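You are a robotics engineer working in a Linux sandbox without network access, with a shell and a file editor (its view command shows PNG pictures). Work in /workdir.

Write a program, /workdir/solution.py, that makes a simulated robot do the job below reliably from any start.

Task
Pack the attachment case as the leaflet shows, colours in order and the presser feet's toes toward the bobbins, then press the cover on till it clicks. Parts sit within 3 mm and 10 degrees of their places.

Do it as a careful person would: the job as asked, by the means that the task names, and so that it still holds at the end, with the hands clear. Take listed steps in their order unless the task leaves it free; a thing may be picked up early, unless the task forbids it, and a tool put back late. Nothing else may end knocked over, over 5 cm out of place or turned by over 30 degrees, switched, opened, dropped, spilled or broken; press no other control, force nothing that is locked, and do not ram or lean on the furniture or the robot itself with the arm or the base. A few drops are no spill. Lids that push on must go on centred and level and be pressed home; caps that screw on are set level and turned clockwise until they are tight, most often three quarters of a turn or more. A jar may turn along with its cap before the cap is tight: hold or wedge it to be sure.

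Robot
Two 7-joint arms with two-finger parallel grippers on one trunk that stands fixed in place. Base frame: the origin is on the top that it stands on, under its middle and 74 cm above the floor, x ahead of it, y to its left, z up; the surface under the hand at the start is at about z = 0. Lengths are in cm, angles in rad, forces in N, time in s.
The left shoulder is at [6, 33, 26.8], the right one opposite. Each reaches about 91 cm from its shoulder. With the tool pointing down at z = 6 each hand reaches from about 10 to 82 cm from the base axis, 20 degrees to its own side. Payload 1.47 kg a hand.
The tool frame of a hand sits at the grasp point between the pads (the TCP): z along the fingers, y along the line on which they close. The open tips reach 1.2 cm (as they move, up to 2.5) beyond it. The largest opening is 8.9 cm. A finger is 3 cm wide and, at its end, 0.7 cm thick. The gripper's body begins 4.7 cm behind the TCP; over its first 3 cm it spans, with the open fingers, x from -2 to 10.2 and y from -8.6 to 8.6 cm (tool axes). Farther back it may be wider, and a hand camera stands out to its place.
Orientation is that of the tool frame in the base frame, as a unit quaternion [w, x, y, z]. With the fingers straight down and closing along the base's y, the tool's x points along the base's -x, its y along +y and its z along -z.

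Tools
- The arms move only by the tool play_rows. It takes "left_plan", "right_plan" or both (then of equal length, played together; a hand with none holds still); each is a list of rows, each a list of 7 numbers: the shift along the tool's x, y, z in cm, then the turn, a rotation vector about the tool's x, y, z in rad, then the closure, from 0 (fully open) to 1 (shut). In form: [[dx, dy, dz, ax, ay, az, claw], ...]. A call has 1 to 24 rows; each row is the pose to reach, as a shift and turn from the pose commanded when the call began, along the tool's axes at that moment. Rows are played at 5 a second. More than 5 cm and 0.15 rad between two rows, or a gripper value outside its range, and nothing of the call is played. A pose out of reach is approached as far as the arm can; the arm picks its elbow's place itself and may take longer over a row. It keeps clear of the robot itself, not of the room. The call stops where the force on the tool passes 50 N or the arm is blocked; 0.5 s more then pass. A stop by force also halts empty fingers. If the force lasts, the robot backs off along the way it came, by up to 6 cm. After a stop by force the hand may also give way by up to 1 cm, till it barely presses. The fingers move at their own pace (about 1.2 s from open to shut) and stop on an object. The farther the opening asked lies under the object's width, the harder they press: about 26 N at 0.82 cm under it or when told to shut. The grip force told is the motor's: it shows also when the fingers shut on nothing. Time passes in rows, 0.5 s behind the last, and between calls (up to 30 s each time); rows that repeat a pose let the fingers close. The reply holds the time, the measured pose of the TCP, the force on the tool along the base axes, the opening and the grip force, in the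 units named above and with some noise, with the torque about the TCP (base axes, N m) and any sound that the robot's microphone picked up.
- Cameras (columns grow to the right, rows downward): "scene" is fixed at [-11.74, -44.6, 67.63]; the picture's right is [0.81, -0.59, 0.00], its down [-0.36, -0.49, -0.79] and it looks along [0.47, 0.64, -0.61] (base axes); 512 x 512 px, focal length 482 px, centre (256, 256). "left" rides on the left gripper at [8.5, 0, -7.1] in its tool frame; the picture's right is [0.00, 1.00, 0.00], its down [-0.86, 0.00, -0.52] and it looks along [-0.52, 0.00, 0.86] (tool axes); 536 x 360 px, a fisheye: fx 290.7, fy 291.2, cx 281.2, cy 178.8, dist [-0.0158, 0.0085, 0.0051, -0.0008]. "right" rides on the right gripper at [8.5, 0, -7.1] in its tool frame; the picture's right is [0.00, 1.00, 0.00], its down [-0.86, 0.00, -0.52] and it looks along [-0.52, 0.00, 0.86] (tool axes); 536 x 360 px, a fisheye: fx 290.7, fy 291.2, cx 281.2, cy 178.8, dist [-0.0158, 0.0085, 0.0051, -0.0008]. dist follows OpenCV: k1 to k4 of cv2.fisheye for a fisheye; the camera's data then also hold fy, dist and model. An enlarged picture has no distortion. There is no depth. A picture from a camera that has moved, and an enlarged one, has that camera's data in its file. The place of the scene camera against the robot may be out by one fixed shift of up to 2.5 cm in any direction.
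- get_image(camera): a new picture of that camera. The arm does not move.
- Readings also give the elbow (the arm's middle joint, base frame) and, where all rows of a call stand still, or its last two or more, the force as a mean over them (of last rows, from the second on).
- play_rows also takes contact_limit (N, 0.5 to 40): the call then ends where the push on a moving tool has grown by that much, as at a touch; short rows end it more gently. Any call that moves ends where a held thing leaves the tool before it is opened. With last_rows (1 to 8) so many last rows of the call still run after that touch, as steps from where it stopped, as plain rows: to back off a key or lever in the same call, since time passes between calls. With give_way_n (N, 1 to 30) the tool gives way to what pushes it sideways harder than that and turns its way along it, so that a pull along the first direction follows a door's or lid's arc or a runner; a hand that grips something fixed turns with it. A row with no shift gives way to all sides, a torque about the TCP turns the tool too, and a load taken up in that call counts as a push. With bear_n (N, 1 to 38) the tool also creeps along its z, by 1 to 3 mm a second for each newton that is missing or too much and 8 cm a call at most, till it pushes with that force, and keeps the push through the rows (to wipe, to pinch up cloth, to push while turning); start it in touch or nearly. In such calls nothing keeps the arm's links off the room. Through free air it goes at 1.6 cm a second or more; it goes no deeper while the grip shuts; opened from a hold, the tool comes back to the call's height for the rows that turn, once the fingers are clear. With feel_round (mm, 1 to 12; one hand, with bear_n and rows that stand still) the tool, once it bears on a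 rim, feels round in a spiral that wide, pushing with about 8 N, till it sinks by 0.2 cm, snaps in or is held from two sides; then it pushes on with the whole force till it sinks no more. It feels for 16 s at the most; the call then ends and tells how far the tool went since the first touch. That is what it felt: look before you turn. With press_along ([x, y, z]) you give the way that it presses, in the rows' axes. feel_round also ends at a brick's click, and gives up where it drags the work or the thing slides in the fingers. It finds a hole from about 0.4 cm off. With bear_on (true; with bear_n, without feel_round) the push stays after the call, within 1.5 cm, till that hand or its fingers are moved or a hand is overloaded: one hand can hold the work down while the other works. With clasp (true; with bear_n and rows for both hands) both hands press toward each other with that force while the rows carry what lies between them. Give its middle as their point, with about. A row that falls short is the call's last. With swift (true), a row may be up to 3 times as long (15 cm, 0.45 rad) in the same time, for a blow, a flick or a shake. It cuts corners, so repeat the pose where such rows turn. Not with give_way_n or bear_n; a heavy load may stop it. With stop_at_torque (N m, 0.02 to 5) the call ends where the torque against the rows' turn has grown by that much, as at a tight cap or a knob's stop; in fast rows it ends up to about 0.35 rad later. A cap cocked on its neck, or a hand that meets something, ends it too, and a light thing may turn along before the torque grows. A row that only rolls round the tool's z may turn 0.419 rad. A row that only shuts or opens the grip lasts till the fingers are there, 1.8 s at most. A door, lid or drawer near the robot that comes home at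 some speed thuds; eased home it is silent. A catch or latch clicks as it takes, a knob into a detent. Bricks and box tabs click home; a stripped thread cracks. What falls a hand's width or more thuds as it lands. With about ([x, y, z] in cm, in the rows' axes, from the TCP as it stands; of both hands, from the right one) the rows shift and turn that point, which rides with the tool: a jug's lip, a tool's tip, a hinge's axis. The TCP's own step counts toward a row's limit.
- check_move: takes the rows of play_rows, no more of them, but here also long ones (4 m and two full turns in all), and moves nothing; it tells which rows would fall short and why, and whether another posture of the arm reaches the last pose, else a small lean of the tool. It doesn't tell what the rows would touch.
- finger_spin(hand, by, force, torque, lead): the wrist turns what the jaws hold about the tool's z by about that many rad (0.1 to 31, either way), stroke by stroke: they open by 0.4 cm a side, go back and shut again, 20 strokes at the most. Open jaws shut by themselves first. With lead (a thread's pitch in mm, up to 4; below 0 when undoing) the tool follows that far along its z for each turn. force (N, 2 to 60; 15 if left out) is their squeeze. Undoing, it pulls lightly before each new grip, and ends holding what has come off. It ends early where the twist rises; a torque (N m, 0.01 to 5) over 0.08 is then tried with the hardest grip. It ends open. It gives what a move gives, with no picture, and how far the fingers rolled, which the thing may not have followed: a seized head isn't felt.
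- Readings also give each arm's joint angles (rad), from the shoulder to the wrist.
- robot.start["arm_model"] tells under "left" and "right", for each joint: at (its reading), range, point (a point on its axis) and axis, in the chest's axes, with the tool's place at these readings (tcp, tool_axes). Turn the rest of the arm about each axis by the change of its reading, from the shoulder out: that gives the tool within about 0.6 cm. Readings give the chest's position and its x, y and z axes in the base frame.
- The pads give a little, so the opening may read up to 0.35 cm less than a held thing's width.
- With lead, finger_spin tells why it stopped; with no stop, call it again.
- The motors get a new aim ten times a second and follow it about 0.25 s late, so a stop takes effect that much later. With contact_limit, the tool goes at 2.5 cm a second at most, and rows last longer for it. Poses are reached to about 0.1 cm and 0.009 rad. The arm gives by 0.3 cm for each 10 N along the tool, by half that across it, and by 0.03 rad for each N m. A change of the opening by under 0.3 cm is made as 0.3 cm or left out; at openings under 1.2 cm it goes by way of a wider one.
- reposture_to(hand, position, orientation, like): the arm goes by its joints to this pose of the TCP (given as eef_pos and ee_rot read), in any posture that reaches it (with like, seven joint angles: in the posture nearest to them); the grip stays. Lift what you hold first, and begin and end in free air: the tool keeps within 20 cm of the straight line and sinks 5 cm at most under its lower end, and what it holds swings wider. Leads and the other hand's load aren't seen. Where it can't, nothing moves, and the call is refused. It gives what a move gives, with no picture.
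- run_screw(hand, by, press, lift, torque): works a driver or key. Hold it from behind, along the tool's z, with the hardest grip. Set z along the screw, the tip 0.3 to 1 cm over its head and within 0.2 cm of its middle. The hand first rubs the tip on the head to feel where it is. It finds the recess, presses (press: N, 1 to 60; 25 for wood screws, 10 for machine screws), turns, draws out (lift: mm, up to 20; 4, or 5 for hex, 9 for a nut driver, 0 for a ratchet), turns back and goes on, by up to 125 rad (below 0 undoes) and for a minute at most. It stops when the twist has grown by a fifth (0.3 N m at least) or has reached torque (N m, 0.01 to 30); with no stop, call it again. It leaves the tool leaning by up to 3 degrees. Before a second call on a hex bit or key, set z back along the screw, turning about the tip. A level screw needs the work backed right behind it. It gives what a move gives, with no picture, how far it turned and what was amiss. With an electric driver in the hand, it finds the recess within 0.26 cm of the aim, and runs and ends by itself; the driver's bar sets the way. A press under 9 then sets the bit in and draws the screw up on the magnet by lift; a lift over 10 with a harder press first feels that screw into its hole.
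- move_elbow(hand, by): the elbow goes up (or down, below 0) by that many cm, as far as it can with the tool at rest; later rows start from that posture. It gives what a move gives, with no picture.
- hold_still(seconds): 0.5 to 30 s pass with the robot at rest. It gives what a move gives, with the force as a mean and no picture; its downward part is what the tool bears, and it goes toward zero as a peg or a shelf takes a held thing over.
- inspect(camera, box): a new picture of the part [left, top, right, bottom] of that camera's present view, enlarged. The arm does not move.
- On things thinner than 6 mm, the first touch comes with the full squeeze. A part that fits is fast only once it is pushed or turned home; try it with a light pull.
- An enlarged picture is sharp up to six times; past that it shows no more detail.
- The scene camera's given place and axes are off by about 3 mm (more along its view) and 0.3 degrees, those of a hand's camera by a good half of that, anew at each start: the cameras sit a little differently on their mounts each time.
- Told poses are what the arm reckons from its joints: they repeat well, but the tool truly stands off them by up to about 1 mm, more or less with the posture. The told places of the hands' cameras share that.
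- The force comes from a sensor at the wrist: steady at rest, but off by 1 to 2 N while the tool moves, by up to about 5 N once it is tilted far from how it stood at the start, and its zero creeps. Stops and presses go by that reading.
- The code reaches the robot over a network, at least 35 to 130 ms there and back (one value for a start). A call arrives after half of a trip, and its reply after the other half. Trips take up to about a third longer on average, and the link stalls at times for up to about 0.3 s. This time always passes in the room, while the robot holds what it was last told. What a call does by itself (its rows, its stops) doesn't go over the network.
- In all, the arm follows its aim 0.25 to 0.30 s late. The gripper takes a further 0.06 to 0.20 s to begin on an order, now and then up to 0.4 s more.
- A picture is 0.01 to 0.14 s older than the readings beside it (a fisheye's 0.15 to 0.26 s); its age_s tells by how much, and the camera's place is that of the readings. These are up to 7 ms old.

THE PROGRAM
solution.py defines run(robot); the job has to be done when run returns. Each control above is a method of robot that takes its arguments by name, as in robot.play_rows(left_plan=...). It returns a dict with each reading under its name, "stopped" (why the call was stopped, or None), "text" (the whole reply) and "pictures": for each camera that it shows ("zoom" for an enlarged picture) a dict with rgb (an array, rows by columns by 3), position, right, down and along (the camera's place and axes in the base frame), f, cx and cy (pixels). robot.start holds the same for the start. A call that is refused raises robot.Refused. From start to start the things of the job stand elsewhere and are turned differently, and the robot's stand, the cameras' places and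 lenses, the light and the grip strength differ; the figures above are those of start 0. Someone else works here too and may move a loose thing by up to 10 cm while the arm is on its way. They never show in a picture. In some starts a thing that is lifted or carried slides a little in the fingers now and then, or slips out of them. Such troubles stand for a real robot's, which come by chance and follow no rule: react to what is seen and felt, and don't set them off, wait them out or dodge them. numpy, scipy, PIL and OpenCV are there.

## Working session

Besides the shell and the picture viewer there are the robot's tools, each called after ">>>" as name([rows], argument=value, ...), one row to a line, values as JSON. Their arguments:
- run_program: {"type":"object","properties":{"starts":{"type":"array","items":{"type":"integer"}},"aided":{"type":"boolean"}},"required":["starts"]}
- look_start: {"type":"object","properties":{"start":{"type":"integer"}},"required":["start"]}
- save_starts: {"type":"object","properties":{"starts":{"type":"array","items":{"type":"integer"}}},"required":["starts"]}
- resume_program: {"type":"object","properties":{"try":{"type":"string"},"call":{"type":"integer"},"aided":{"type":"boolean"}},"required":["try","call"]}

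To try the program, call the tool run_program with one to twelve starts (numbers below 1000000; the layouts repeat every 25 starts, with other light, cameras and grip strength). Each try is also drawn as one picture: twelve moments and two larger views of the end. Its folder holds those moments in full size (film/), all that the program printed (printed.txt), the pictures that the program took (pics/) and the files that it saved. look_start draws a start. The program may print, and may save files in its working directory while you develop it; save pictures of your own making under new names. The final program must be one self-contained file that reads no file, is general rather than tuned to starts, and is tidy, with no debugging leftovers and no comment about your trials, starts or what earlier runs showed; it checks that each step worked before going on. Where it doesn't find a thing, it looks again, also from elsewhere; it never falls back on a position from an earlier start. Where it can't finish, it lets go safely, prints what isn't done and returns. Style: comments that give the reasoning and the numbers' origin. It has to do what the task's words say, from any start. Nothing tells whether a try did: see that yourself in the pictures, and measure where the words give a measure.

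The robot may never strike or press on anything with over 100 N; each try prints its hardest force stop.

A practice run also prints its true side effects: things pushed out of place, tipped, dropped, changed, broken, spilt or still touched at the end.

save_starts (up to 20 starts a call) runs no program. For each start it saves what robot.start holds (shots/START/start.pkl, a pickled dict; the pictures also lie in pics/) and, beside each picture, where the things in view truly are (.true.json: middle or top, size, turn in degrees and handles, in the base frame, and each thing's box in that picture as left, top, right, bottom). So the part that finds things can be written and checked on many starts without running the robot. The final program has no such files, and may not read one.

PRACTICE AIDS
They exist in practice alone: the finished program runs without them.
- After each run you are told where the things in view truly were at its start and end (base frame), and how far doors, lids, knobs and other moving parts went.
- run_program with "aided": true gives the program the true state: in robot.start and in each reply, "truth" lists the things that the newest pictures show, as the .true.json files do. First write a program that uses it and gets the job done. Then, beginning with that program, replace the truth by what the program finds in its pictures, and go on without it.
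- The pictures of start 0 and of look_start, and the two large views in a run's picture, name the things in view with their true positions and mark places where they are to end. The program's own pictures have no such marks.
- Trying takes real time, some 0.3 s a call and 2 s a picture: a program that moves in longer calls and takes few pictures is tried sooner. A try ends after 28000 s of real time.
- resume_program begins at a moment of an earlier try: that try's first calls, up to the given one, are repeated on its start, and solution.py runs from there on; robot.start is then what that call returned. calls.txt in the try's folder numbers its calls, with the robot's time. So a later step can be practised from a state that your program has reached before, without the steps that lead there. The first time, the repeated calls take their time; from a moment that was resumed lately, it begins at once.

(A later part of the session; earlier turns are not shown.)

```bash
cd /workdir && cat src/d_arm.py src/e_room.py
```

```text
# ----------------------------------------------------------------------------
# An arm with its hand and camera
# ----------------------------------------------------------------------------

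OPEN = 8.9
# The hand camera in the tool frame, as described: it looks 31 degrees in toward the fingers.
MOUNT = pose((8.5, 0, -7.1), (0, -0.5428, 0)) @ pose(turn=(0, 0, PI / 2))
# Kept from the joints' stops (rad): at one the robot would swing its elbow out, except at the elbow's own.
OFF_STOPS = np.array([0.12, 0.12, 0.12, 0.06, 0.12, 0.12, 0.12])
# How far (cm) the elbow may sink under its highest place before a move, and before a long move
# halts to raise it. Sideways that is a swing of about 3 and 8 cm.
SLIGHT, WANDERED = 0.2, 1.3


class Mishap(Exception):
    """A step did not work out; the job looks again and goes on from what it then sees."""


def hand_pose(position, yaw, tilt=0.0):
    """Fingers down, the camera looking toward yaw; a tilt of 0.54 turns its view straight down."""
    return upright(*position, yaw) @ pose(turn=(0, PI + tilt, 0))


def heading(T):
    """The yaw of hand_pose: the line on which the jaws close stays about level."""
    return np.arctan2(-T[0, 1], T[1, 1])


def backed(T, cm):
    return T @ pose((0, 0, -cm))


class Arm:
    def __init__(self, robot, name):
        self.robot, self.name = robot, name
        model, chest = robot.start["arm_model"][name], np.array(robot.start["chest position"])
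        self.pivots, self.axes = np.array(model["point"]) + chest, np.array(model["axis"])
        self.zero, self.limits = np.array(model["at"]), np.array(model["range"]).T
        # With the third joint past a quarter turn, the elbow would fold over to its other side.
        self.limits[:, 2] = -1.7, 1.7
        self.home = pose(model["tcp"] + chest)
        self.home[:3, :3] = Rotation.from_matrix(np.transpose(model["tool_axes"])).as_matrix()
        self.shoulder = self.pivots[0]
        self.side = np.sign(self.shoulder[1])
        self.mount, self.calibrated, self.parked = MOUNT, False, False
        self.asked, self.heard, self.aim = OPEN, "", self.home
        self.read(robot.start)

    def ask(self, control, **arguments):
        try:
            return getattr(self.robot, control)(**arguments)
        except self.robot.Refused as refusal:
            raise Mishap(f"{control} was refused: {refusal}") from refusal

    def read(self, reply):
        w, x, y, z = reply[self.name + "_ee_rot"]
        self.T = pose(reply[self.name + "_eef_pos"], Rotation.from_quat([x, y, z, w]).as_rotvec())
        self.joints = np.array(reply[self.name + "_joint angles"])
        self.gap = reply[self.name + "_finger_gap"]
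        self.force = np.array(reply[self.name + "_contact_force"])
        self.stopped = reply["stopped"]
        self.heard += str(reply.get("heard") or "")
        # Rows count from the commanded pose, which is not told. Each move ends some 0.3 mm off it,
        # anew each time, so a reading corrects the reckoning only in part unless the move was cut short.
        # Under a load the arm has given way, and the reading tells nothing of it.
        off = inverse(self.aim) @ self.T
        if not self.stopped and norm(off[:3, 3]) < 0.2 and norm(turn_of(off)) < 0.02:
            self.aim = self.aim @ pose(0.3 * off[:3, 3], 0.3 * turn_of(off))
        elif self.stopped or norm(self.force) < 8:
            self.aim = self.T
        self.time = reply["time"]  # DBG
        if (self.stopped and "as was asked" not in self.stopped) or reply.get("heard"): log(self.name, "STOP", self.stopped, "HEARD", reply.get("heard"), "at", self.T[:3, 3].round(2), "gap", self.gap, "F", self.force)  # DBG

    def chain(self, joints):
        """The tool's pose and the joints' pivots and axes at these joint angles."""
        R, shift = np.eye(3), np.zeros(3)
        pivots, axes = np.empty((7, 3)), np.empty((7, 3))
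        for i, angle in enumerate(joints - self.zero):
            pivots[i], axes[i] = R @ self.pivots[i] + shift, R @ self.axes[i]
            R = R @ cv2.Rodrigues(self.axes[i] * angle)[0]
            shift = pivots[i] - R @ self.pivots[i]
        T = pose(shift)
        T[:3, :3] = R
        return T @ self.home, pivots, axes

    def solve(self, joints, goal, rounds=5, free=1):
        """The joint angles at a nearby goal, or None. Like the robot, it moves the (free) joints least."""
        # A joint that starts close to its stop may stay that close.
        low = np.minimum(self.limits[0] + OFF_STOPS, joints - 0.02)
        high = np.maximum(self.limits[1] - OFF_STOPS, joints + 0.02)
        for _ in range(rounds):
            T, pivots, axes = self.chain(joints)
            # 30 cm, about a link's length, weigh as much as one rad.
            error = np.r_[(goal - T)[:3, 3] / 30, cv2.Rodrigues(goal[:3, :3] @ T[:3, :3].T)[0].ravel()]
            if norm(error) < 0.003:
                return joints if ((low < joints) & (joints < high)).all() else None
            J = np.vstack([np.cross(axes, T[:3, 3] - pivots).T / 30, axes.T]) * free
            step = J.T @ np.linalg.solve(J @ J.T + 1e-4 * np.eye(6), error)
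            joints = joints + step / max(abs(step).max() / 0.3, 1)
        return None

    def posture(self, T):
        """The joint angles at T with the elbow at its highest, where the third joint is at 0; or None."""
        guess = np.array([-self.side * self.bearing(T), 0, 0, 2.0, 0, 1.0, self.side * self.twist(T)])
        return self.solve(np.clip(guess, -2.9, 2.9), T, 20, np.arange(7) != 2)

    def sag(self, joints):
        """How far the elbow is under the top of its circle round the line from shoulder to wrist."""
        _, pivots, _ = self.chain(joints)
        line, upper = unit(pivots[5] - pivots[1]), pivots[3] - pivots[1]
        spoke = upper - line * (line @ upper)
        return norm(spoke) * norm(line[:2]) - spoke[2]

    def raise_elbow(self):
        """Left to itself the elbow wanders aside. At its highest it is in line with the hand, away from walls."""
        top = self.posture(self.aim)
        if top is None or self.sag(self.joints) < SLIGHT:
            return
        x, y, z, w = Rotation.from_matrix(self.aim[:3, :3]).as_quat().tolist()
        place = dict(hand=self.name, position=self.aim[:3, 3].tolist(), orientation=[w, x, y, z])
        before = self.joints  # DBG
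        try:
            # The joints go straight to the new posture; in steps of 0.35 rad the tool strays by under 5 mm.
            for like in np.linspace(self.joints, top, int(abs(self.joints[2]) / 0.35) + 2)[1:]:
                self.read(self.ask("reposture_to", like=like.tolist(), **place))
        except Mishap:
            log("REFUSED reposture", self.aim[:3, 3])  # DBG
            self.read(self.ask("move_elbow", hand=self.name, by=20))
        log("elbow", self.name, "%.2f %.2f" % (self.sag(before), self.sag(self.joints)), before[:3], self.joints[:3], (self.T - self.aim)[:3, 3])  # DBG

    def links(self, joints):
        """Middles of balls, 6 cm in radius, that take in the arm from shoulder to flange.

        Measured in pictures from the other hand: along their axes the second joint's housing stands
        out by 11.7 cm toward the other arm, the fourth's and the sixth's by 12 and 8.5 cm away from it.
        """
        T, pivots, axes = self.chain(joints)
        shoulder, elbow, wrist, flange = pivots[[1, 3, 4, 6]]
        second, fourth, sixth = self.side * axes[1::2]
        up, out = unit(pivots[2] - shoulder), axes[4] * np.sign(axes[4] @ (wrist - elbow))
        ends = [(shoulder, shoulder + 25 * up), (shoulder - 7.5 * second, shoulder - 7.5 * second + 13 * up),
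                (elbow - fourth, elbow + 7.5 * fourth), (elbow + 7.5 * fourth, wrist - 25 * out + 3 * fourth),
                (wrist - 26 * out, wrist), (wrist - 12 * out + 2 * sixth, wrist + 4 * sixth),
                (flange - 10 * T[:3, 2], flange)]
        return np.vstack([np.linspace(a, b, n) for (a, b), n in zip(ends, (5, 3, 2, 3, 6, 3, 3))])

    def bearing(self, T):
        return np.arctan2(T[1, 3] - self.shoulder[1], T[0, 3] - self.shoulder[0])

    def twist(self, T):
        """About the last joint's angle: 0 with the camera on the far side, at its stop near pi."""
        return wrap(heading(T) - self.bearing(T) - PI)

    def over(self, point, twist, tilt):
        return hand_pose(point, self.bearing(pose(point)) + PI + twist, tilt)

    def aimed(self, point, twist, tilt, distance):
        """A pose from which the camera has a point in the middle of its picture."""
        T = self.over(point, twist, tilt)
        return shifted(T, point - apply(T @ MOUNT, distance * EZ))

    def rows(self, poses):
        closure = float(np.clip(1 - self.asked / OPEN, 0, 1))
        rows, last = [], np.zeros(3)
        for T in poses:
            step = inverse(self.aim) @ T
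            turn = turn_of(step)
            # Past half a circle the vector would flip, and the robot would turn the other way round.
            last = min(turn, turn - 2 * PI * unit(turn), key=lambda v: norm(v - last))
            rows.append([*map(float, (*step[:3, 3], *last)), closure])
        return {self.name + "_plan": rows}

    def play(self, poses, **options):
        """Runs through the poses, a row each; returns why it was stopped, or None."""
        # 20 rows a call keep a call's turn under half a circle.
        for start in range(0, len(poses), 20):
            rows = between(self.aim, poses[start], 4.9, 0.148)
            if len(rows) > 2:
                raise Mishap("the arm fell short of its way")
            rows += poses[start + 1:start + 20]
            reply = self.ask("play_rows", **self.rows(rows), **options)
            self.aim = rows[-1]
            self.read(reply)
            if self.stopped:
                return self.stopped
        return None

    def follow(self, poses):
        """A move through free air; a row at rest at its end lets the arm settle."""
        if self.play(poses + poses[-1:]):
            raise Mishap("the move was stopped: " + self.stopped)
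        if norm((self.T - poses[-1])[:3, 3]) > 0.6:
            raise Mishap("the arm fell short of its goal")

    def sweep(self, poses):
        """A long move, in legs after each of which the elbow is raised."""
        while poses:
            joints, rows = self.joints, 0
            while rows < len(poses) and (rows < 4 or joints is None or self.sag(joints) < WANDERED):
                joints, rows = joints if joints is None else self.solve(joints, poses[rows]), rows + 1
            self.follow(poses[:rows])
            poses = poses[rows:]
            if poses:
                self.raise_elbow()

    def go(self, goal, cm=1.5):
        self.follow(between(self.aim, goal, cm))

    def feel(self, goal, cm, newtons):
        """Goes toward goal in rows of so many cm; returns whether a push of so many newtons stopped it."""
        return bool(self.play(between(self.aim, goal, cm) + [goal], contact_limit=newtons))

    def set_gap(self, gap):
        self.asked = min(gap, OPEN)
        self.play([self.aim] * 3)

    def would_follow(self, *legs):
        """Asks the robot, which knows its reach and its own body best; it takes 24 rows."""
        picks = [leg[i] for leg in legs for i in np.unique(np.linspace(0, len(leg) - 1, 11).astype(int))]
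        try:
            reply = self.ask("check_move", **self.rows(picks))
        except Mishap:
            return False
        if "every row is in reach" not in reply["text"]: log("check", reply["text"][:300])  # DBG
        return "fall short" not in reply["text"]

    def view(self, picture):
        # The told camera pose is off by more than the tool's pose with the mount behind it.
        view = View(picture, self.T @ self.mount, [(gripper_shape(self.gap), self.T)])
        keep(self, view)  # DBG
        return view

    def look(self):
        return self.view(self.ask("get_image", camera=self.name)["pictures"][self.name])

    def zoom(self, point, radius):
        """An enlarged picture of a ball round a point, as far as the camera has it in view."""
        whole = View(self.robot.start["pictures"][self.name], self.T @ self.mount)
        middle, half = whole.pixels(point), radius * whole.scale_at(point)
        size = np.array(whole.image.shape[1::-1]) - 1
        middle = np.clip(middle, 4, size - 4)
        box = np.r_[np.maximum(middle - half, 0), np.minimum(middle + half, size)]
        return self.view(self.ask("inspect", camera=self.name, box=[int(v) for v in box])["pictures"]["zoom"])


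# ----------------------------------------------------------------------------
# The room, and ways through it
# ----------------------------------------------------------------------------

LINK = 7.0  # kept free round the middles of the arm's balls; the housings end 2 cm short of that
ROW = 2.5  # cm a row in transit, which is 12 cm a second
CLEAR = 8.5  # fingertips this high pass over all that is loose; the cover is the tallest, with 7 cm
TALL = 27.0  # the leaflet's height; whatever else stands on the table is taken to be as tall
HIGH = 36.0  # a TCP this high clears it, wherever it stands
CELL, CORNER, CELLS = 0.5, np.array([-20, -110]), (240, 440)  # the grid of all maps; x runs down the rows


def cell_of(points):
    index = np.rint((points[..., :2] - CORNER) / CELL).astype(int)
    return np.clip(index[..., 0], 0, CELLS[0] - 1), np.clip(index[..., 1], 0, CELLS[1] - 1)


def cell_points(z):
    rows, columns = np.indices(CELLS)
    return np.dstack([rows * CELL + CORNER[0], columns * CELL + CORNER[1], np.full(CELLS, z)])


def disc(radius):
    n = round(radius / CELL)
    return (np.hypot(*np.mgrid[-n:n + 1, -n:n + 1]) < n + 0.5).astype(np.uint8)


def opened(mask, radius):
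    """The parts of a map's mask that hold a disc of this radius."""
    return cv2.morphologyEx(mask.astype(np.uint8), cv2.MORPH_OPEN, disc(radius)) > 0


def stand_shape():
    """The robot's own fixed parts: the mast with its plate, and the arms' columns with their plugs."""
    shape = Shape(1)
    shape.cone(0, 0, 4.9, 4.9, 0, 7)
    shape.box(-3, 0, 18.6, 5, 0, 9.3)
    shape.box(-5, 0, 14.6, 5, 9.3, 60)
    for y in (-33, 33):
        shape.cone(6, y, 6.4, 6.4, 0, 18)
        shape.box(-2, y, 7, 7, 0, 5)
        shape.cone(6, y, 9.5, 9.5, 18, 34)
    return shape


@lru_cache(maxsize=None)
def hand_points(gap, step):
    """Points on the hand, its camera and the wrist, at most step apart on the fingers."""
    bulk = Shape(1)
    bulk.box(7, 0, 7, 8, -10.5, -5.7)
    bulk.cone(0, 0, 5, 5, -22, -13)
    fingers = gripper_shape(gap).skin(step)
    coarse = gripper_shape(gap).skin(1.4)
    return np.vstack([fingers[fingers[:, 2] > -2], coarse[coarse[:, 2] <= -2], bulk.skin(1.8)])


def heights_of(bodies, margin):
    """A map of the highest of the (shape, pose) pairs within margin of each cell."""
    heights = np.zeros(CELLS, np.float32)
    solids = [apply(T, corners) for shape, T in bodies for corners in shape.corners()]
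    for solid in sorted(solids, key=lambda points: points[:, 2].max()):
        hull = cv2.convexHull(np.stack(cell_of(solid)[::-1], 1).astype(np.int32))
        cv2.fillConvexPoly(heights, hull, float(solid[:, 2].max()))
    return cv2.dilate(heights, disc(margin))


def distances(body, points):
    """Distance of each point from a (shape, pose) pair, up to 2 cm."""
    shape, T = body
    local, result = apply(inverse(T), points), np.full(points.shape[:-1], 2.0)
    near = ((local > shape.bounds[0] - 2) & (local < shape.bounds[1] + 2)).all(-1)
    if near.any():
        result[near] = np.minimum(shape.distance(local[near]), 2.0)
    return result


def apply_each(poses, points):
    return points @ poses[:, :3, :3].transpose(0, 2, 1) + poses[:, None, :3, 3]


def rows_through(knots):
    legs = [between(a, b, 1.4 * ROW, 0.14) for a, b in zip(knots, knots[1:]) if abs(a - b).max() > 0.002]
    return sum(legs, []) or knots[-1:]


def level_way(arm, start, joints, goal, bow, turning):
    """Poses a row apart on a line bowed sideways by bow; the wrist turns in the given part of it."""
    t = np.linspace(0, 1, 41)
    a, b = start[:3, 3], goal[:3, 3]
    # A hand that only turns on the spot bows toward or away from the robot.
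    aside = unit(np.cross(EZ, b - a + 0.5 * EY))
    points = a + np.outer(t, b - a) + bow * np.outer(np.sin(PI * t), aside)
    # The last joint tells which way round the wrist stands; it can't pass through pi.
    twist = arm.side * joints[6] + wrap(arm.twist(start) - arm.side * joints[6])
    done = np.interp(t, turning, (0, 1))
    bearing = np.unwrap(np.arctan2(*(points - arm.shoulder)[:, 1::-1].T))
    yaw = bearing + PI + twist + done * (arm.twist(goal) - twist)
    leans = [turn_of(inverse(hand_pose(a, heading(T))) @ T) for T in (start, goal)]
    lean = leans[0] + np.outer(done, leans[1] - leans[0])
    turn = np.hypot(np.diff(yaw), norm(np.diff(lean, axis=0)))
    rows = np.r_[0, np.cumsum(np.maximum(norm(np.diff(points, axis=0)) / ROW, turn / 0.13) + 1e-6)]
    at = np.linspace(0, rows[-1], int(rows[-1]) + 2)
    samples = np.array([np.interp(at, rows, column) for column in np.c_[points, yaw, lean].T]).T
    return np.array([hand_pose(s[:3], s[3]) @ pose(turn=s[4:]) for s in samples])


class Room:
    def __init__(self, arms, things):
        self.arms, self.things = arms, things
        self.stand, self.leaflet, self.clutter = [(stand_shape(), np.eye(4))], [], []
        self.seen, self.bare = np.zeros(CELLS, bool), np.zeros(CELLS, bool)
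        # Walls may stand just beyond what the arms now take up, until table is seen farther out.
        taken = np.vstack([self.balls(arm, arm.joints) for arm in arms])
        self.low, self.high = taken[:, :2].min(0) - LINK, taken[:, :2].max(0) + LINK
        self.low[0] = -np.inf

    @staticmethod
    def balls(arm, joints):
        """The arm's links, and two more balls for the hand."""
        return np.vstack([arm.links(joints), apply(arm.chain(joints)[0], [(3, 0, -8), (0, 0, -3)])])

    def other(self, arm):
        return next(a for a in self.arms if a is not arm)

    def fixed(self):
        return self.stand + self.leaflet + self.clutter

    def loose(self, but=()):
        return [(thing.body, thing.T) for thing in self.things if thing.T is not None and thing not in but]

    def within_walls(self, points):
        """Distance of each point from the nearest wall."""
        return np.minimum(points[..., :2] - self.low, self.high - points[..., :2]).min(-1)

    def widen(self, chart):
        """Moves the walls out to the table's visible edge, less 1 cm for the blur."""
        table = chart.main_table()[:, :2]
        if (self.within_walls(table) > 0).any():
            self.low, self.high = np.minimum(self.low, table.min(0) + 1), np.maximum(self.high, table.max(0) - 1)

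    def take_in(self, chart):
        self.seen |= chart.seen
        self.bare |= opened(chart.table, 1.5)
        self.widen(chart)

    def mark_clutter(self):
        """Boxes over all that is larger than a part and was never seen as table."""
        points, shape = cell_points(0), Shape(1)
        # Behind x = 15 the robot's own body is in the pictures, and the table ends.
        unknown = opened(self.seen & ~self.bare & (self.within_walls(points) > 0) & (points[..., 0] > 15), 4)
        for row in range(0, CELLS[0], 8):
            ends = np.flatnonzero(np.diff(np.r_[0, unknown[row:row + 8].any(0), 0])) * CELL + CORNER[1]
            for y0, y1 in ends.reshape(-1, 2):
                shape.box((row + 4) * CELL + CORNER[0], (y0 + y1) / 2, 8 * CELL, y1 - y0, 0, TALL)
        self.clutter = [(shape, np.eye(4))] if shape.solids else []
        log("clutter", len(shape.solids), shape.solids and shape.bounds)  # DBG

    def in_sight(self, point, eye):
        """Whether a point is over the table, which ends 10 cm behind the mast, and no fixed thing hides it."""
        line = np.linspace(point, eye, 60)
        return (point[0] > -10 and self.within_walls(point) > -1
                and all(distances(body, line).min() > 0 for body in self.fixed()))

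    def clearances(self, points, but):
        """Least distance of the points from the walls and from each body, up to 2 cm."""
        return np.array([min(self.within_walls(points).min(), 2.0)]
                        + [distances(body, points).min() for body in self.fixed() + self.loose(but)])

    def elbow_room(self, arm, postures, alone):
        """Least distance of the arm's balls from the walls, the table, the other arm and each tall thing.

        If it is to be alone, only the other arm's shoulder counts: the rest can get out of the way.
        """
        balls, other = np.array([self.balls(arm, joints) for joints in postures]), self.other(arm)
        links, others = balls[:, :-2], self.balls(other, other.joints)[:1 if alone else None]
        # The robot itself keeps its arms apart, so here their balls may touch.
        apart = norm(balls[..., None, :] - others).min() - 4.5
        gaps = [self.within_walls(links).min(), links[..., 2].min() - 1.5, apart]
        return np.array(gaps + [shape.distance(apply(inverse(T), links)).min() for shape, T in self.leaflet + self.clutter])

    def posture(self, arm, T):
        """The arm's joint angles at T, if it reaches there and has room; else None."""
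        joints = arm.posture(T)
        # With the sixth joint near 0 the wrist is stretched straight, and can't bend sideways.
        if joints is None or joints[5] < 0.2:
            return None
        return joints if self.elbow_room(arm, [joints], True).min() >= LINK else None

    def rollout(self, arm, joints, poses, alone=False):
        """The joint angles after the poses; None if the arm can't follow or would come near something."""
        postures = [joints]
        for T in poses:
            joints = arm.solve(postures[-1], T)
            # Near a singular posture a small step of the tool swings the joints far.
            if joints is None or abs(joints - postures[-1]).max() > 0.4:
                self.why = ("ik", len(postures), len(poses), postures[-1].round(2))  # DBG
                return None
            postures.append(joints)
            if arm.sag(joints) > WANDERED and (top := arm.posture(T)) is not None:
                postures.append(top)
        # An arm that is close to something to begin with may need a little of its spare to get away.
        least = np.minimum(self.elbow_room(arm, postures[:1], alone) - 0.7, LINK)
        self.why = ("room", self.elbow_room(arm, postures, alone).round(1), least.round(1))  # DBG
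        return postures[-1] if (self.elbow_room(arm, postures, alone) >= least).all() else None

    def route(self, arm, start, joints, goal, points, floor, but=(), alone=False):
        """The poses of a way from start to goal and the joint angles at its end, or None.

        The hand's and its load's points stay above floor, and 1 cm above the loose things that they
        pass over. Of the bowed ways and the timings of the wrist's turn the shortest and lowest wins.
        """
        if not self.hand_passes([goal], points, but):
            return None
        heights = np.maximum(heights_of(self.loose(but), 1.5) + 1.0, floor)
        ways = []
        for bow, turning in product((0, 7, -7, 15, -15, 26, -26), ((0, 1), (0, 0.35), (0.65, 1), (0.35, 0.65))):
            poses = level_way(arm, start, joints, goal, bow, turning)
            placed = apply_each(poses, points)
            lack = np.maximum((heights[cell_of(placed)] - placed[..., 2]).max(1), 0)
            for least in (0, 10, 28):
                # The arm lags by a row or two and cuts corners, so it rises that much sooner.
                lift = maximum_filter1d(np.maximum(lack, least - placed[..., 2].min(1)), 5, mode="nearest")
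                if least == 0 or least > max(floor, placed[..., 2].min()):
                    ways.append((len(poses) + 0.15 * lift.sum() + lift.max(), poses, lift))
        ways = (rows_through([start, *(shifted(T, z * EZ) for T, z in zip(poses, lift)), goal])
                for _, poses, lift in sorted(ways, key=first))
        for rows in islice((rows for rows in ways if self.hand_passes([start] + rows, points, but)), 10):
            end = self.rollout(arm, joints, rows, alone)
            if end is not None:
                return rows, end
            log("rollout failed", self.why)  # DBG
        log("no route", arm.name, start[:3, 3].round(1), goal[:3, 3].round(1), joints)  # DBG
        return None

    def hand_passes(self, poses, points, but):
        """Whether the points keep 1 cm from walls and fixed things; less only near an end that is closer."""
        poses = np.array(poses)
        placed = apply_each(poses, points)
        free = np.min([self.within_walls(placed)] + [distances(body, placed) for body in self.fixed()], axis=(0, 2))
        ends = [free[i] - 0.1 + 0.1 * norm(poses[:, :3, 3] - poses[i, :3, 3]) for i in (0, -1)]
        if free[-1] < 0.05 or (free < np.minimum(np.minimum(*ends), 1.0)).any():
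            return False
        # The last rows come down among the loose things.
        return all(distances(body, placed[-3:]).min() > 0.1 for body in self.loose(but))

    def rise(self, arm):
        """Takes an empty hand out from among the things, so that it can open and turn freely."""
        lack = CLEAR - apply(arm.T, hand_points(round(arm.gap, 1), 1.0))[:, 2].min()
        if lack > 0.3:
            arm.go(shifted(arm.T, lack * EZ), ROW)

    def way_to(self, arm, goal, floor=CLEAR, alone=False):
        """The rows that take an empty hand, wide open, to goal; or None."""
        way = self.route(arm, arm.T, arm.joints, goal, hand_points(OPEN, 1.0), floor, alone=alone)
        return way and way[0]

    def travel(self, arm, goal, floor=CLEAR):
        """Goes to goal if there is a way."""
        self.rise(arm)
        arm.raise_elbow()
        rows = self.way_to(arm, goal, floor)
        if rows is None or not arm.would_follow(rows):
            return False
        arm.asked, arm.parked = OPEN, False
        arm.sweep(rows)
        return True

    def parking_places(self, arm):
        """Poses out of the other arm's way: as far to its own side as the walls allow, and off the space over the case."""
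        case, space, places = self.things[0], Shape(1), []
        space.box(0, 0, 21, 14.6, 0, HIGH)
        # A hand that is high up and near makes the elbow lean back; by a wall it has to be far out or low.
        for bearing, (reach, z) in product((1.0, 0.6, 0.2, -0.1, -0.3, -0.5), ((40, HIGH), (52, HIGH), (38, 14))):
            way = np.array([np.cos(bearing), arm.side * np.sin(bearing), 0])
            T = arm.over(arm.shoulder * (1, 1, 0) + reach * way + z * EZ, 0, 0)
            if (joints := self.posture(arm, T)) is not None:
                # Turning aside swings the shoulder's housing forward. At 11 cm it leaves room for the other hand.
                clear = 11 if case.T is None else space.distance(apply(inverse(case.T), self.balls(arm, joints))).min()
                places.append((-min(int(clear), 11), T))
        return [T for _, T in sorted(places, key=first)]

    def park(self, arm):
        if not arm.parked and any(self.travel(arm, T) for T in self.parking_places(arm)):
            arm.raise_elbow()
            log("parked", arm.name, arm.T[:3, 3], "%.1f" % arm.bearing(arm.T))  # DBG
        arm.parked = True
```

```bash
cd /workdir && cat src/f_find.py
```

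```text
# ----------------------------------------------------------------------------
# Finding things in a picture
# ----------------------------------------------------------------------------

def tints(rgb):
    """Greenness, blueness and brightness as logarithms, so that shade changes only the last."""
    r, g, b = np.moveaxis(np.log(np.asarray(rgb, np.float32) + 3), -1, 0)
    return np.stack([g - (r + b) / 2, b - r, (r + g + b) / 3], -1)


def blurred(image, cm):
    return cv2.GaussianBlur(image.astype(np.float32), (0, 0), cm / CELL)


def peaks(points, strength, least):
    """The points of a map's peaks that are 2.5 cm apart or more, the strongest first."""
    top = (strength == cv2.dilate(strength, disc(2.5))) & (strength > least)
    return list(points[top][np.argsort(-strength[top])])


def silhouette(shape, T, view, grow=0.0):
    """The pixels that a posed shape covers, grown by so many cm."""
    mask = np.zeros(view.image.shape[:2], np.uint8)
    for corners in shape.corners():
        cv2.fillConvexPoly(mask, cv2.convexHull(np.rint(view.pixels(apply(T, corners))).astype(np.int32)), 1)
    if grow:
        return cv2.distanceTransform(1 - mask, cv2.DIST_L2, 3) <= grow * view.scale_at(T[:3, 3])
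    return mask > 0


class Chart:
    """A picture laid out on the grid, as if all it shows were at height z."""

    def __init__(self, view, z=0.0):
        self.view, self.points = view, cell_points(z)
        self.uv, ray = view.pixels(self.points).astype(np.float32), self.points - view.eye
        # Beyond 63 degrees from the vertical, things hide each other and smear out.
        self.seen = view.inside(self.uv, 3) & (norm(ray[..., :2]) < -2 * ray[..., 2])
        self.seen[self.seen] = view.sees(self.points[self.seen])
        self.tint = tints(self.laid_out(view.smooth))
        # The table is the greenest of the large surfaces: 0.06 greener than wall and paper, whatever the
        # colour cast. What is dark is too grainy to tell, and only green parts pass 0.18.
        soft = blurred(self.tint, 0.6)
        lit = np.vstack([soft[self.seen & (soft[..., 2] > 3.5) & (soft[..., 0] < 0.18)], (0.1, 0, 4.5)])
        self.green = np.median(lit[lit[:, 0] > np.percentile(lit[:, 0], 95) - 0.03], 0)
        self.table = self.seen & (norm((soft - self.green) / (0.04, 0.09, 0.7)) < 1)

    def laid_out(self, image):
        return cv2.remap(image.astype(np.float32), self.uv, None, cv2.INTER_LINEAR)

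    @cached_property
    def oddness(self):
        """How unlike the bare table round it each cell is (1 is clearly so), and how much of that there is."""
        bare = opened(self.table, 1.0)
        for _ in range(2):
            weight = blurred(bare, 2.0)
            around = blurred(self.tint * bare[..., None], 2.0) / (weight[..., None] + 1e-6)
            # These spreads are some three times the grain's and the soft shadows'.
            odd = norm((self.tint - around) / (0.05, 0.08, 0.17))
            bare &= odd < 1
        return odd, weight

    def empty_at(self, point):
        near = norm(self.points[..., :2] - point[:2]) < 1.2
        return (self.table & (self.oddness[0] < 0.7))[near].all()

    def specks(self, known):
        """Where something of a part's size lies on the table, other than the known (shape, pose) pairs."""
        odd, weight = self.oddness
        foreign = cv2.morphologyEx(((odd > 1) | (weight < 0.02) | ~self.seen).astype(np.uint8), cv2.MORPH_CLOSE, disc(0.5))
        # What holds a disc of 6 cm is too large for a part.
        explained = cv2.dilate(opened(foreign, 3.0).astype(np.uint8), disc(0.5)) > 0
        for shape, T in known:
            explained |= self.laid_out(silhouette(shape, T, self.view, 0.6)) > 0.5
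        strength = blurred(np.clip(odd - 0.6, 0, 1.5) * ~explained * self.seen, 0.7)
        return [point for point in peaks(self.points, strength, 0.3) if weight[cell_of(point)] > 0.15]

    def main_table(self):
        """The points of the largest stretch of bare table."""
        _, labels = cv2.connectedComponents(opened(self.table, 2.0).astype(np.uint8))
        sizes = np.bincount(labels[labels > 0], minlength=2)
        return self.points[labels == sizes[1:].argmax() + 1]


def match(evidence, weights, size, yaws):
    """Score and pose at which a pattern of weights(x, y) suits a map best; a full match scores 1."""
    n = round(size / CELL)
    x, y = np.mgrid[-n:n + 1, -n:n + 1] * CELL
    found = []
    for yaw in yaws:
        c, s = np.cos(yaw), np.sin(yaw)
        pattern = weights(c * x + s * y, c * y - s * x).astype(np.float32)
        score = cv2.filter2D(evidence.astype(np.float32), -1, pattern / abs(pattern).sum(), borderType=cv2.BORDER_CONSTANT)
        i, j = np.unravel_index(score.argmax(), CELLS)
        found.append((score[i, j], upright(*CORNER + np.array([i, j]) * CELL, 0, yaw)))
    return max(found, key=first)


def within(x, y, width, length):
    return (abs(x) < width / 2) & (abs(y) < length / 2)


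def spot_case(view, parts):
    """Score and rough pose of the case: dark foam on lighter table, broken by its pockets."""
    def weights(x, y):
        local = np.dstack([x, y, np.full_like(x, 1.8)])
        pockets = np.any([p.shape.distance(apply(inverse(p.seat), local)) < 0 for p in parts if not p.on_peg], 0)
        return 2.0 * within(x, y, 21, 14.6) - within(x, y, 24, 17.6) - 2.0 * pockets

    chart = Chart(view, FOAM_TOP)
    dark = np.clip((chart.green[2] - 0.35 - chart.tint[..., 2]) / 0.2, -1, 1) * chart.seen
    return match(dark, weights, 15, np.arange(72) * PI / 36)


def spot_cover(view):
    """Score and rough pose of the cover: a bar 0.6 bluer than the table, amid a shell 0.1 bluer."""
    def weights(x, y):
        return 6.0 * within(x, y, 7, 1.6) - (within(x, y, 12, 9) & ~within(x, y, 9, 4))

    chart = Chart(view, 6.5)
    _, blue, bright = np.moveaxis(blurred(chart.tint - chart.green, 0.3), -1, 0)
    evidence = 1.0 * (blue > 0.3) - ((abs(blue - 0.11) < 0.07) & (bright > -0.4))
    return match(evidence * chart.seen, weights, 8, np.arange(24) * PI / 24)


def spot_leaflet(charts, where):
    """Score and pose of the leaflet, from the line on which its face meets the table."""
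    def weights(x, y):
        return (1.0 * within(x, y - 1.25, 42, 2) - within(x, y + 1.25, 42, 2)
                - 4.0 * within(abs(x) - 23, y - 1.25, 3, 2))

    paper = [c.seen & ~c.table & (c.tint[..., 2] > c.green[2] - 0.25) for c in charts]
    evidence = sum(1.0 * p - c.table for p, c in zip(paper, charts)) / np.maximum(sum(c.seen for c in charts), 1)
    score, T = match(evidence * where, weights, 26, np.arange(144) * PI / 72)
    for reach in (1.5, 0.6):
        T = fit(leaflet_shape(), T, [chart.view for chart in charts], (0.5, 0.3, 0.01, 1e-4, 1e-4, 0.01), reach)
    return score, T


def strays(view, case, parts):
    """Where something lies on the case that is neither foam, pocket, peg nor a packed part."""
    def slab(part, z, more):
        kind, _, _, a, b, _, _ = part.shape.solids[0]
        shape = Shape(1)
        shape.solids.append((kind, 0, 0, a + more, b + more, z, z))
        return silhouette(shape, case @ part.seat, view)

    top, peg = Shape(1), Shape(1)
    top.box(0, 0, 19.2, 12.8, FOAM_TOP, FOAM_TOP)
    peg.cone(0, 0, 0.45, 0.45, 0, 1.1)
    foam, depth = silhouette(top, case, view), FOAM_TOP - POCKET_FLOOR
    floors, free = np.zeros_like(foam), np.ones_like(foam)
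    for part in parts:
        if part.packed:
            free &= ~silhouette(part.shape, case @ part.seat, view, 0.25)
        if part.on_peg:
            foam &= ~silhouette(peg, case @ part.seat, view)
        else:
            foam &= ~slab(part, depth, 0.25)
            floors |= slab(part, 0, -0.1) & slab(part, depth, -0.1)
    tint, odd = tints(view.smooth), np.zeros(foam.shape, np.float32)
    # The spreads are three times the grain's, which is coarser on the dark foam.
    for region, spread in ((foam & free, (0.1, 0.2, 0.45)), (floors & free, (0.08, 0.14, 0.5))):
        if region.any():
            odd[region] = np.clip(norm((tint[region] - np.median(tint[region], 0)) / spread) - 0.7, 0, 1)
    chart = Chart(view, FOAM_TOP + 0.6)
    odd = chart.laid_out(cv2.GaussianBlur(odd, (0, 0), 0.6 * view.scale_at(case[:3, 3])))
    return peaks(chart.points, odd * chart.seen, 0.15)


def hued(view, hue):
    """The pixels within 28 degrees of a hue; for None, those of bare metal or black."""
    h, saturation, value = cv2.split(cv2.cvtColor(view.smooth / 255, cv2.COLOR_RGB2HSV))
    # Table and metal stay under 0.2 of saturation, the coloured parts over 0.3; black is too grainy to tell.
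    coloured = (saturation > 0.25) & (value > 0.12)
    return ~coloured if hue is None else coloured & (abs((h - hue + 180) % 360 - 180) < 28)


def merit(part, T, view):
    """How well a picture shows a part at T: the support of its edges, if it has the right colour."""
    covered = silhouette(part.shape, T, view)
    share = hued(view, part.hue)[covered].mean() if covered.any() else 0
    return support(part.shape, T, view) * min(1, share / (0.85 if part.hue is None else 0.15)) ** 2


def lettering_suits(part, T, view):
    """Whether a pack shows letters on its top and on no other long face; its edges don't tell the faces apart."""
    for face in (EZ, -EZ, EY, -EY):
        line = apply(T, part.middle + face * np.ptp(part.shape.bounds, axis=0) / 2 + np.linspace(-1.7, 1.7, 70)[:, None] * EX)
        seen = view.sees(line)
        if (T[:3, :3] @ face) @ unit(view.eye - line[35]) > 0.3 and seen.sum() > 30:
            rgb = view.sample(view.pixels(line)[None])[0]
            white = gaussian_filter1d(rgb.min(1) / (rgb.max(1) + 10), 0.7)
            # Along a face's middle the whiteness ripples by 0.08 or more with letters, by about 0.01 without.
            if (abs(white - gaussian_filter1d(white, 6))[seen].mean() > 0.035) != (face[2] > 0):
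                return False
    return True


def joint_merit(part, T, views):
    """The mean merit in several pictures; each may be 0.5 mm off, as the told poses are."""
    def in_view(view):
        own = fit(part.shape, T, [view], [0.04] * 3 + [1e-3] * 3, 0.06)
        return merit(part, own, view) * (0.6 if part.lettered and not lettering_suits(part, own, view) else 1)

    return np.mean([in_view(view) for view in views])


def locate(part, view, rough, span):
    """Merit and pose of a part that rests as at rough, but up to span away and, if it stands, turned any way."""
    def spun(T, yaws):
        return [turned(T, apply(T, part.middle), yaw * EZ) for yaw in yaws]

    stands = lean_of(rough) < 0.06
    coarse = np.arange(0, max(part.alike, 0.1) - 0.01, PI / 12) if stands else [0]
    fine = np.linspace(-0.15, 0.15, 7) if part.alike or not stands else [0]
    found = []
    for _, T in scan(part.shape, spun(rough, coarse), view, span, 0.14)[:3]:
        T = scan(part.shape, spun(T, fine), view, 0.25, 0.05)[0][1]
        T = fit(part.shape, T, [view], (0.1, 0.1, 0.02, 0.002, 0.002, max(fine) + 0.002), 0.06, pose(apply(T, part.middle)))
        found.append((merit(part, T, view), T))
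    return max(found, key=first)


@lru_cache(maxsize=None)
def stances(part, propped):
    """The ways a part can lie on a level top: on the faces of its hull or, propped on something, any way up."""
    hull = ConvexHull(part.shape.hull)
    a, b, c = np.moveaxis(hull.points[hull.simplices], 1, 0)
    downs = hull.equations[np.argsort(-norm(np.cross(b - a, c - a))), :3]
    if propped:
        # Steps of the golden angle spread 60 directions evenly over the sphere.
        z, angle = np.linspace(-0.98, 0.98, 60), 2.4 * np.arange(60)
        downs = np.vstack([downs, np.c_[np.sqrt(1 - z * z) * np.cos(angle), np.sqrt(1 - z * z) * np.sin(angle), z]])
    if part.round:
        downs = np.c_[norm(downs[:, :2]), 0 * downs[:, 0], -abs(downs[:, 2]) if part.on_peg else downs[:, 2]]
    elif part.alike == PI:
        downs = downs * np.where(downs[:, :1] + 0.3 * downs[:, 1:2] < 0, (-1, -1, 1), 1)
    kept = []
    for down in downs:
        if all(down @ other < np.cos(0.25) for other in kept):
            kept.append(down)
    turns = [unit(np.cross(down, -EZ) + 1e-9 * EY) * np.arccos(np.clip(-down[2], -1, 1)) for down in kept]
    poses = [pose(turn=turn) @ pose(-part.middle) for turn in turns]
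    return [shifted(T, -part.shape.lowest(T) * EZ) for T in poses]


def tumbled(part, views, near, floor, hints=(), propped=False):
    """Merit and pose of a part that lies as hinted, or any way up within 1.5 cm of near on a floor about that high."""
    starts, found, skin = list(hints), [], part.shape.skin(0.4)
    poses = [[upright(*near[:2], floor, yaw) @ stance for yaw in np.arange(24) * PI / 12]
             for stance in stances(part, propped)]
    for view in views:
        guesses = sum((scan(part.shape, turns, view, 1.5, 0.16)[:2] for turns in poses), [])
        for _, T in sorted(guesses, key=first, reverse=True)[:12]:
            sight = unit(apply(T, part.middle) - view.eye)
            # One picture leaves the distance open, and with it the floor's height; a second one tells it.
            for other in (other for other in views if other is not view):
                T = scan(part.shape, [T], other, 1.8, 0.1, [sight])[0][1]
            starts.append(T)
    spread = (0.15, 0.15, 0.15 if len(views) > 1 else 0.05, 0.12, 0.12, 0.15)
    for T in starts:
        for reach in (0.2, 0.08):
            T = fit(part.shape, T, views, spread, reach, pose(apply(T, part.middle)))
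        # It can't be in the table or in another thing; of the case's foam, the pockets take 0.35 cm away.
        points = apply(T, skin)
        if min([points[:, 2].min()] + [distances(body, points).min() for body in views[0].screens[1:]]) > -0.6:
            found.append((np.mean([support(part.shape, T, view) for view in views]), T))
    best = sorted(found, key=first, reverse=True)[:12]
    return max(((joint_merit(part, T, views), T) for _, T in best), key=first, default=(0.0, pose(near)))


def fallen_cover(cover, views, near):
    """Support and pose of a cover that lies on other things, up to 6 cm from near and 5 cm above the table.

    Its handle is found first, since a tilt hardly changes its look; the far rim then tells the tilt.
    """
    def in_all(T):
        return np.mean([support(cover.shape, T, view) for view in views])

    handle, found = handle_shape(), []
    poses = [upright(*near[:2], z, yaw) for z in (0.5, 2.5, 4.5) for yaw in np.arange(32) * PI / 32]
    for view, other in (views, views[::-1]):
        for _, T in scan(handle, poses, view, 6, 0.2)[:5]:
            T = scan(handle, [T], other, 3, 0.12, [unit(apply(T, cover.pinch) - view.eye)])[0][1]
            T = fit(handle, T, views, (0.3, 0.3, 0.3, 0.05, 0.15, 0.1), 0.4, T @ pose(cover.pinch))
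            tilts = [T @ pose(cover.pinch, (a, b, 0)) @ pose(-cover.pinch)
                     for a in np.linspace(-0.4, 0.4, 11) for b in (-0.12, -0.06, 0, 0.06, 0.12)]
            for _, T in scan(cover.shape, tilts, view, 0.4, 0.2)[:2]:
                T = fit(cover.shape, T, views, (0.2, 0.2, 0.2, 0.05, 0.05, 0.05), 0.4, T @ pose(cover.pinch))
                found.append((in_all(T), T))
    return max(found, key=first)


def refine(shape, rough, view, turn, level=False):
    """Support and pose of a large flat thing within 1.2 cm and turn (rad) of rough; if level, at its height and tilt."""
    poses = [rough @ pose(turn=angle * EZ) for angle in np.linspace(-turn, turn, 2 * round(turn / 0.03) + 1)]
    spread = (0.5, 0.5, 0.01, 0.0005, 0.0005, 0.03) if level else (0.5, 0.5, 0.4, 0.01, 0.01, 0.03)
    starts = [rough] + [T for _, T in scan(shape, poses, view, 1.2, 0.15)[:2]]
    fits = [fit(shape, T, [view], spread, 0.25) for T in starts]
    return max(((support(shape, T, view), T) for T in fits), key=first)
```

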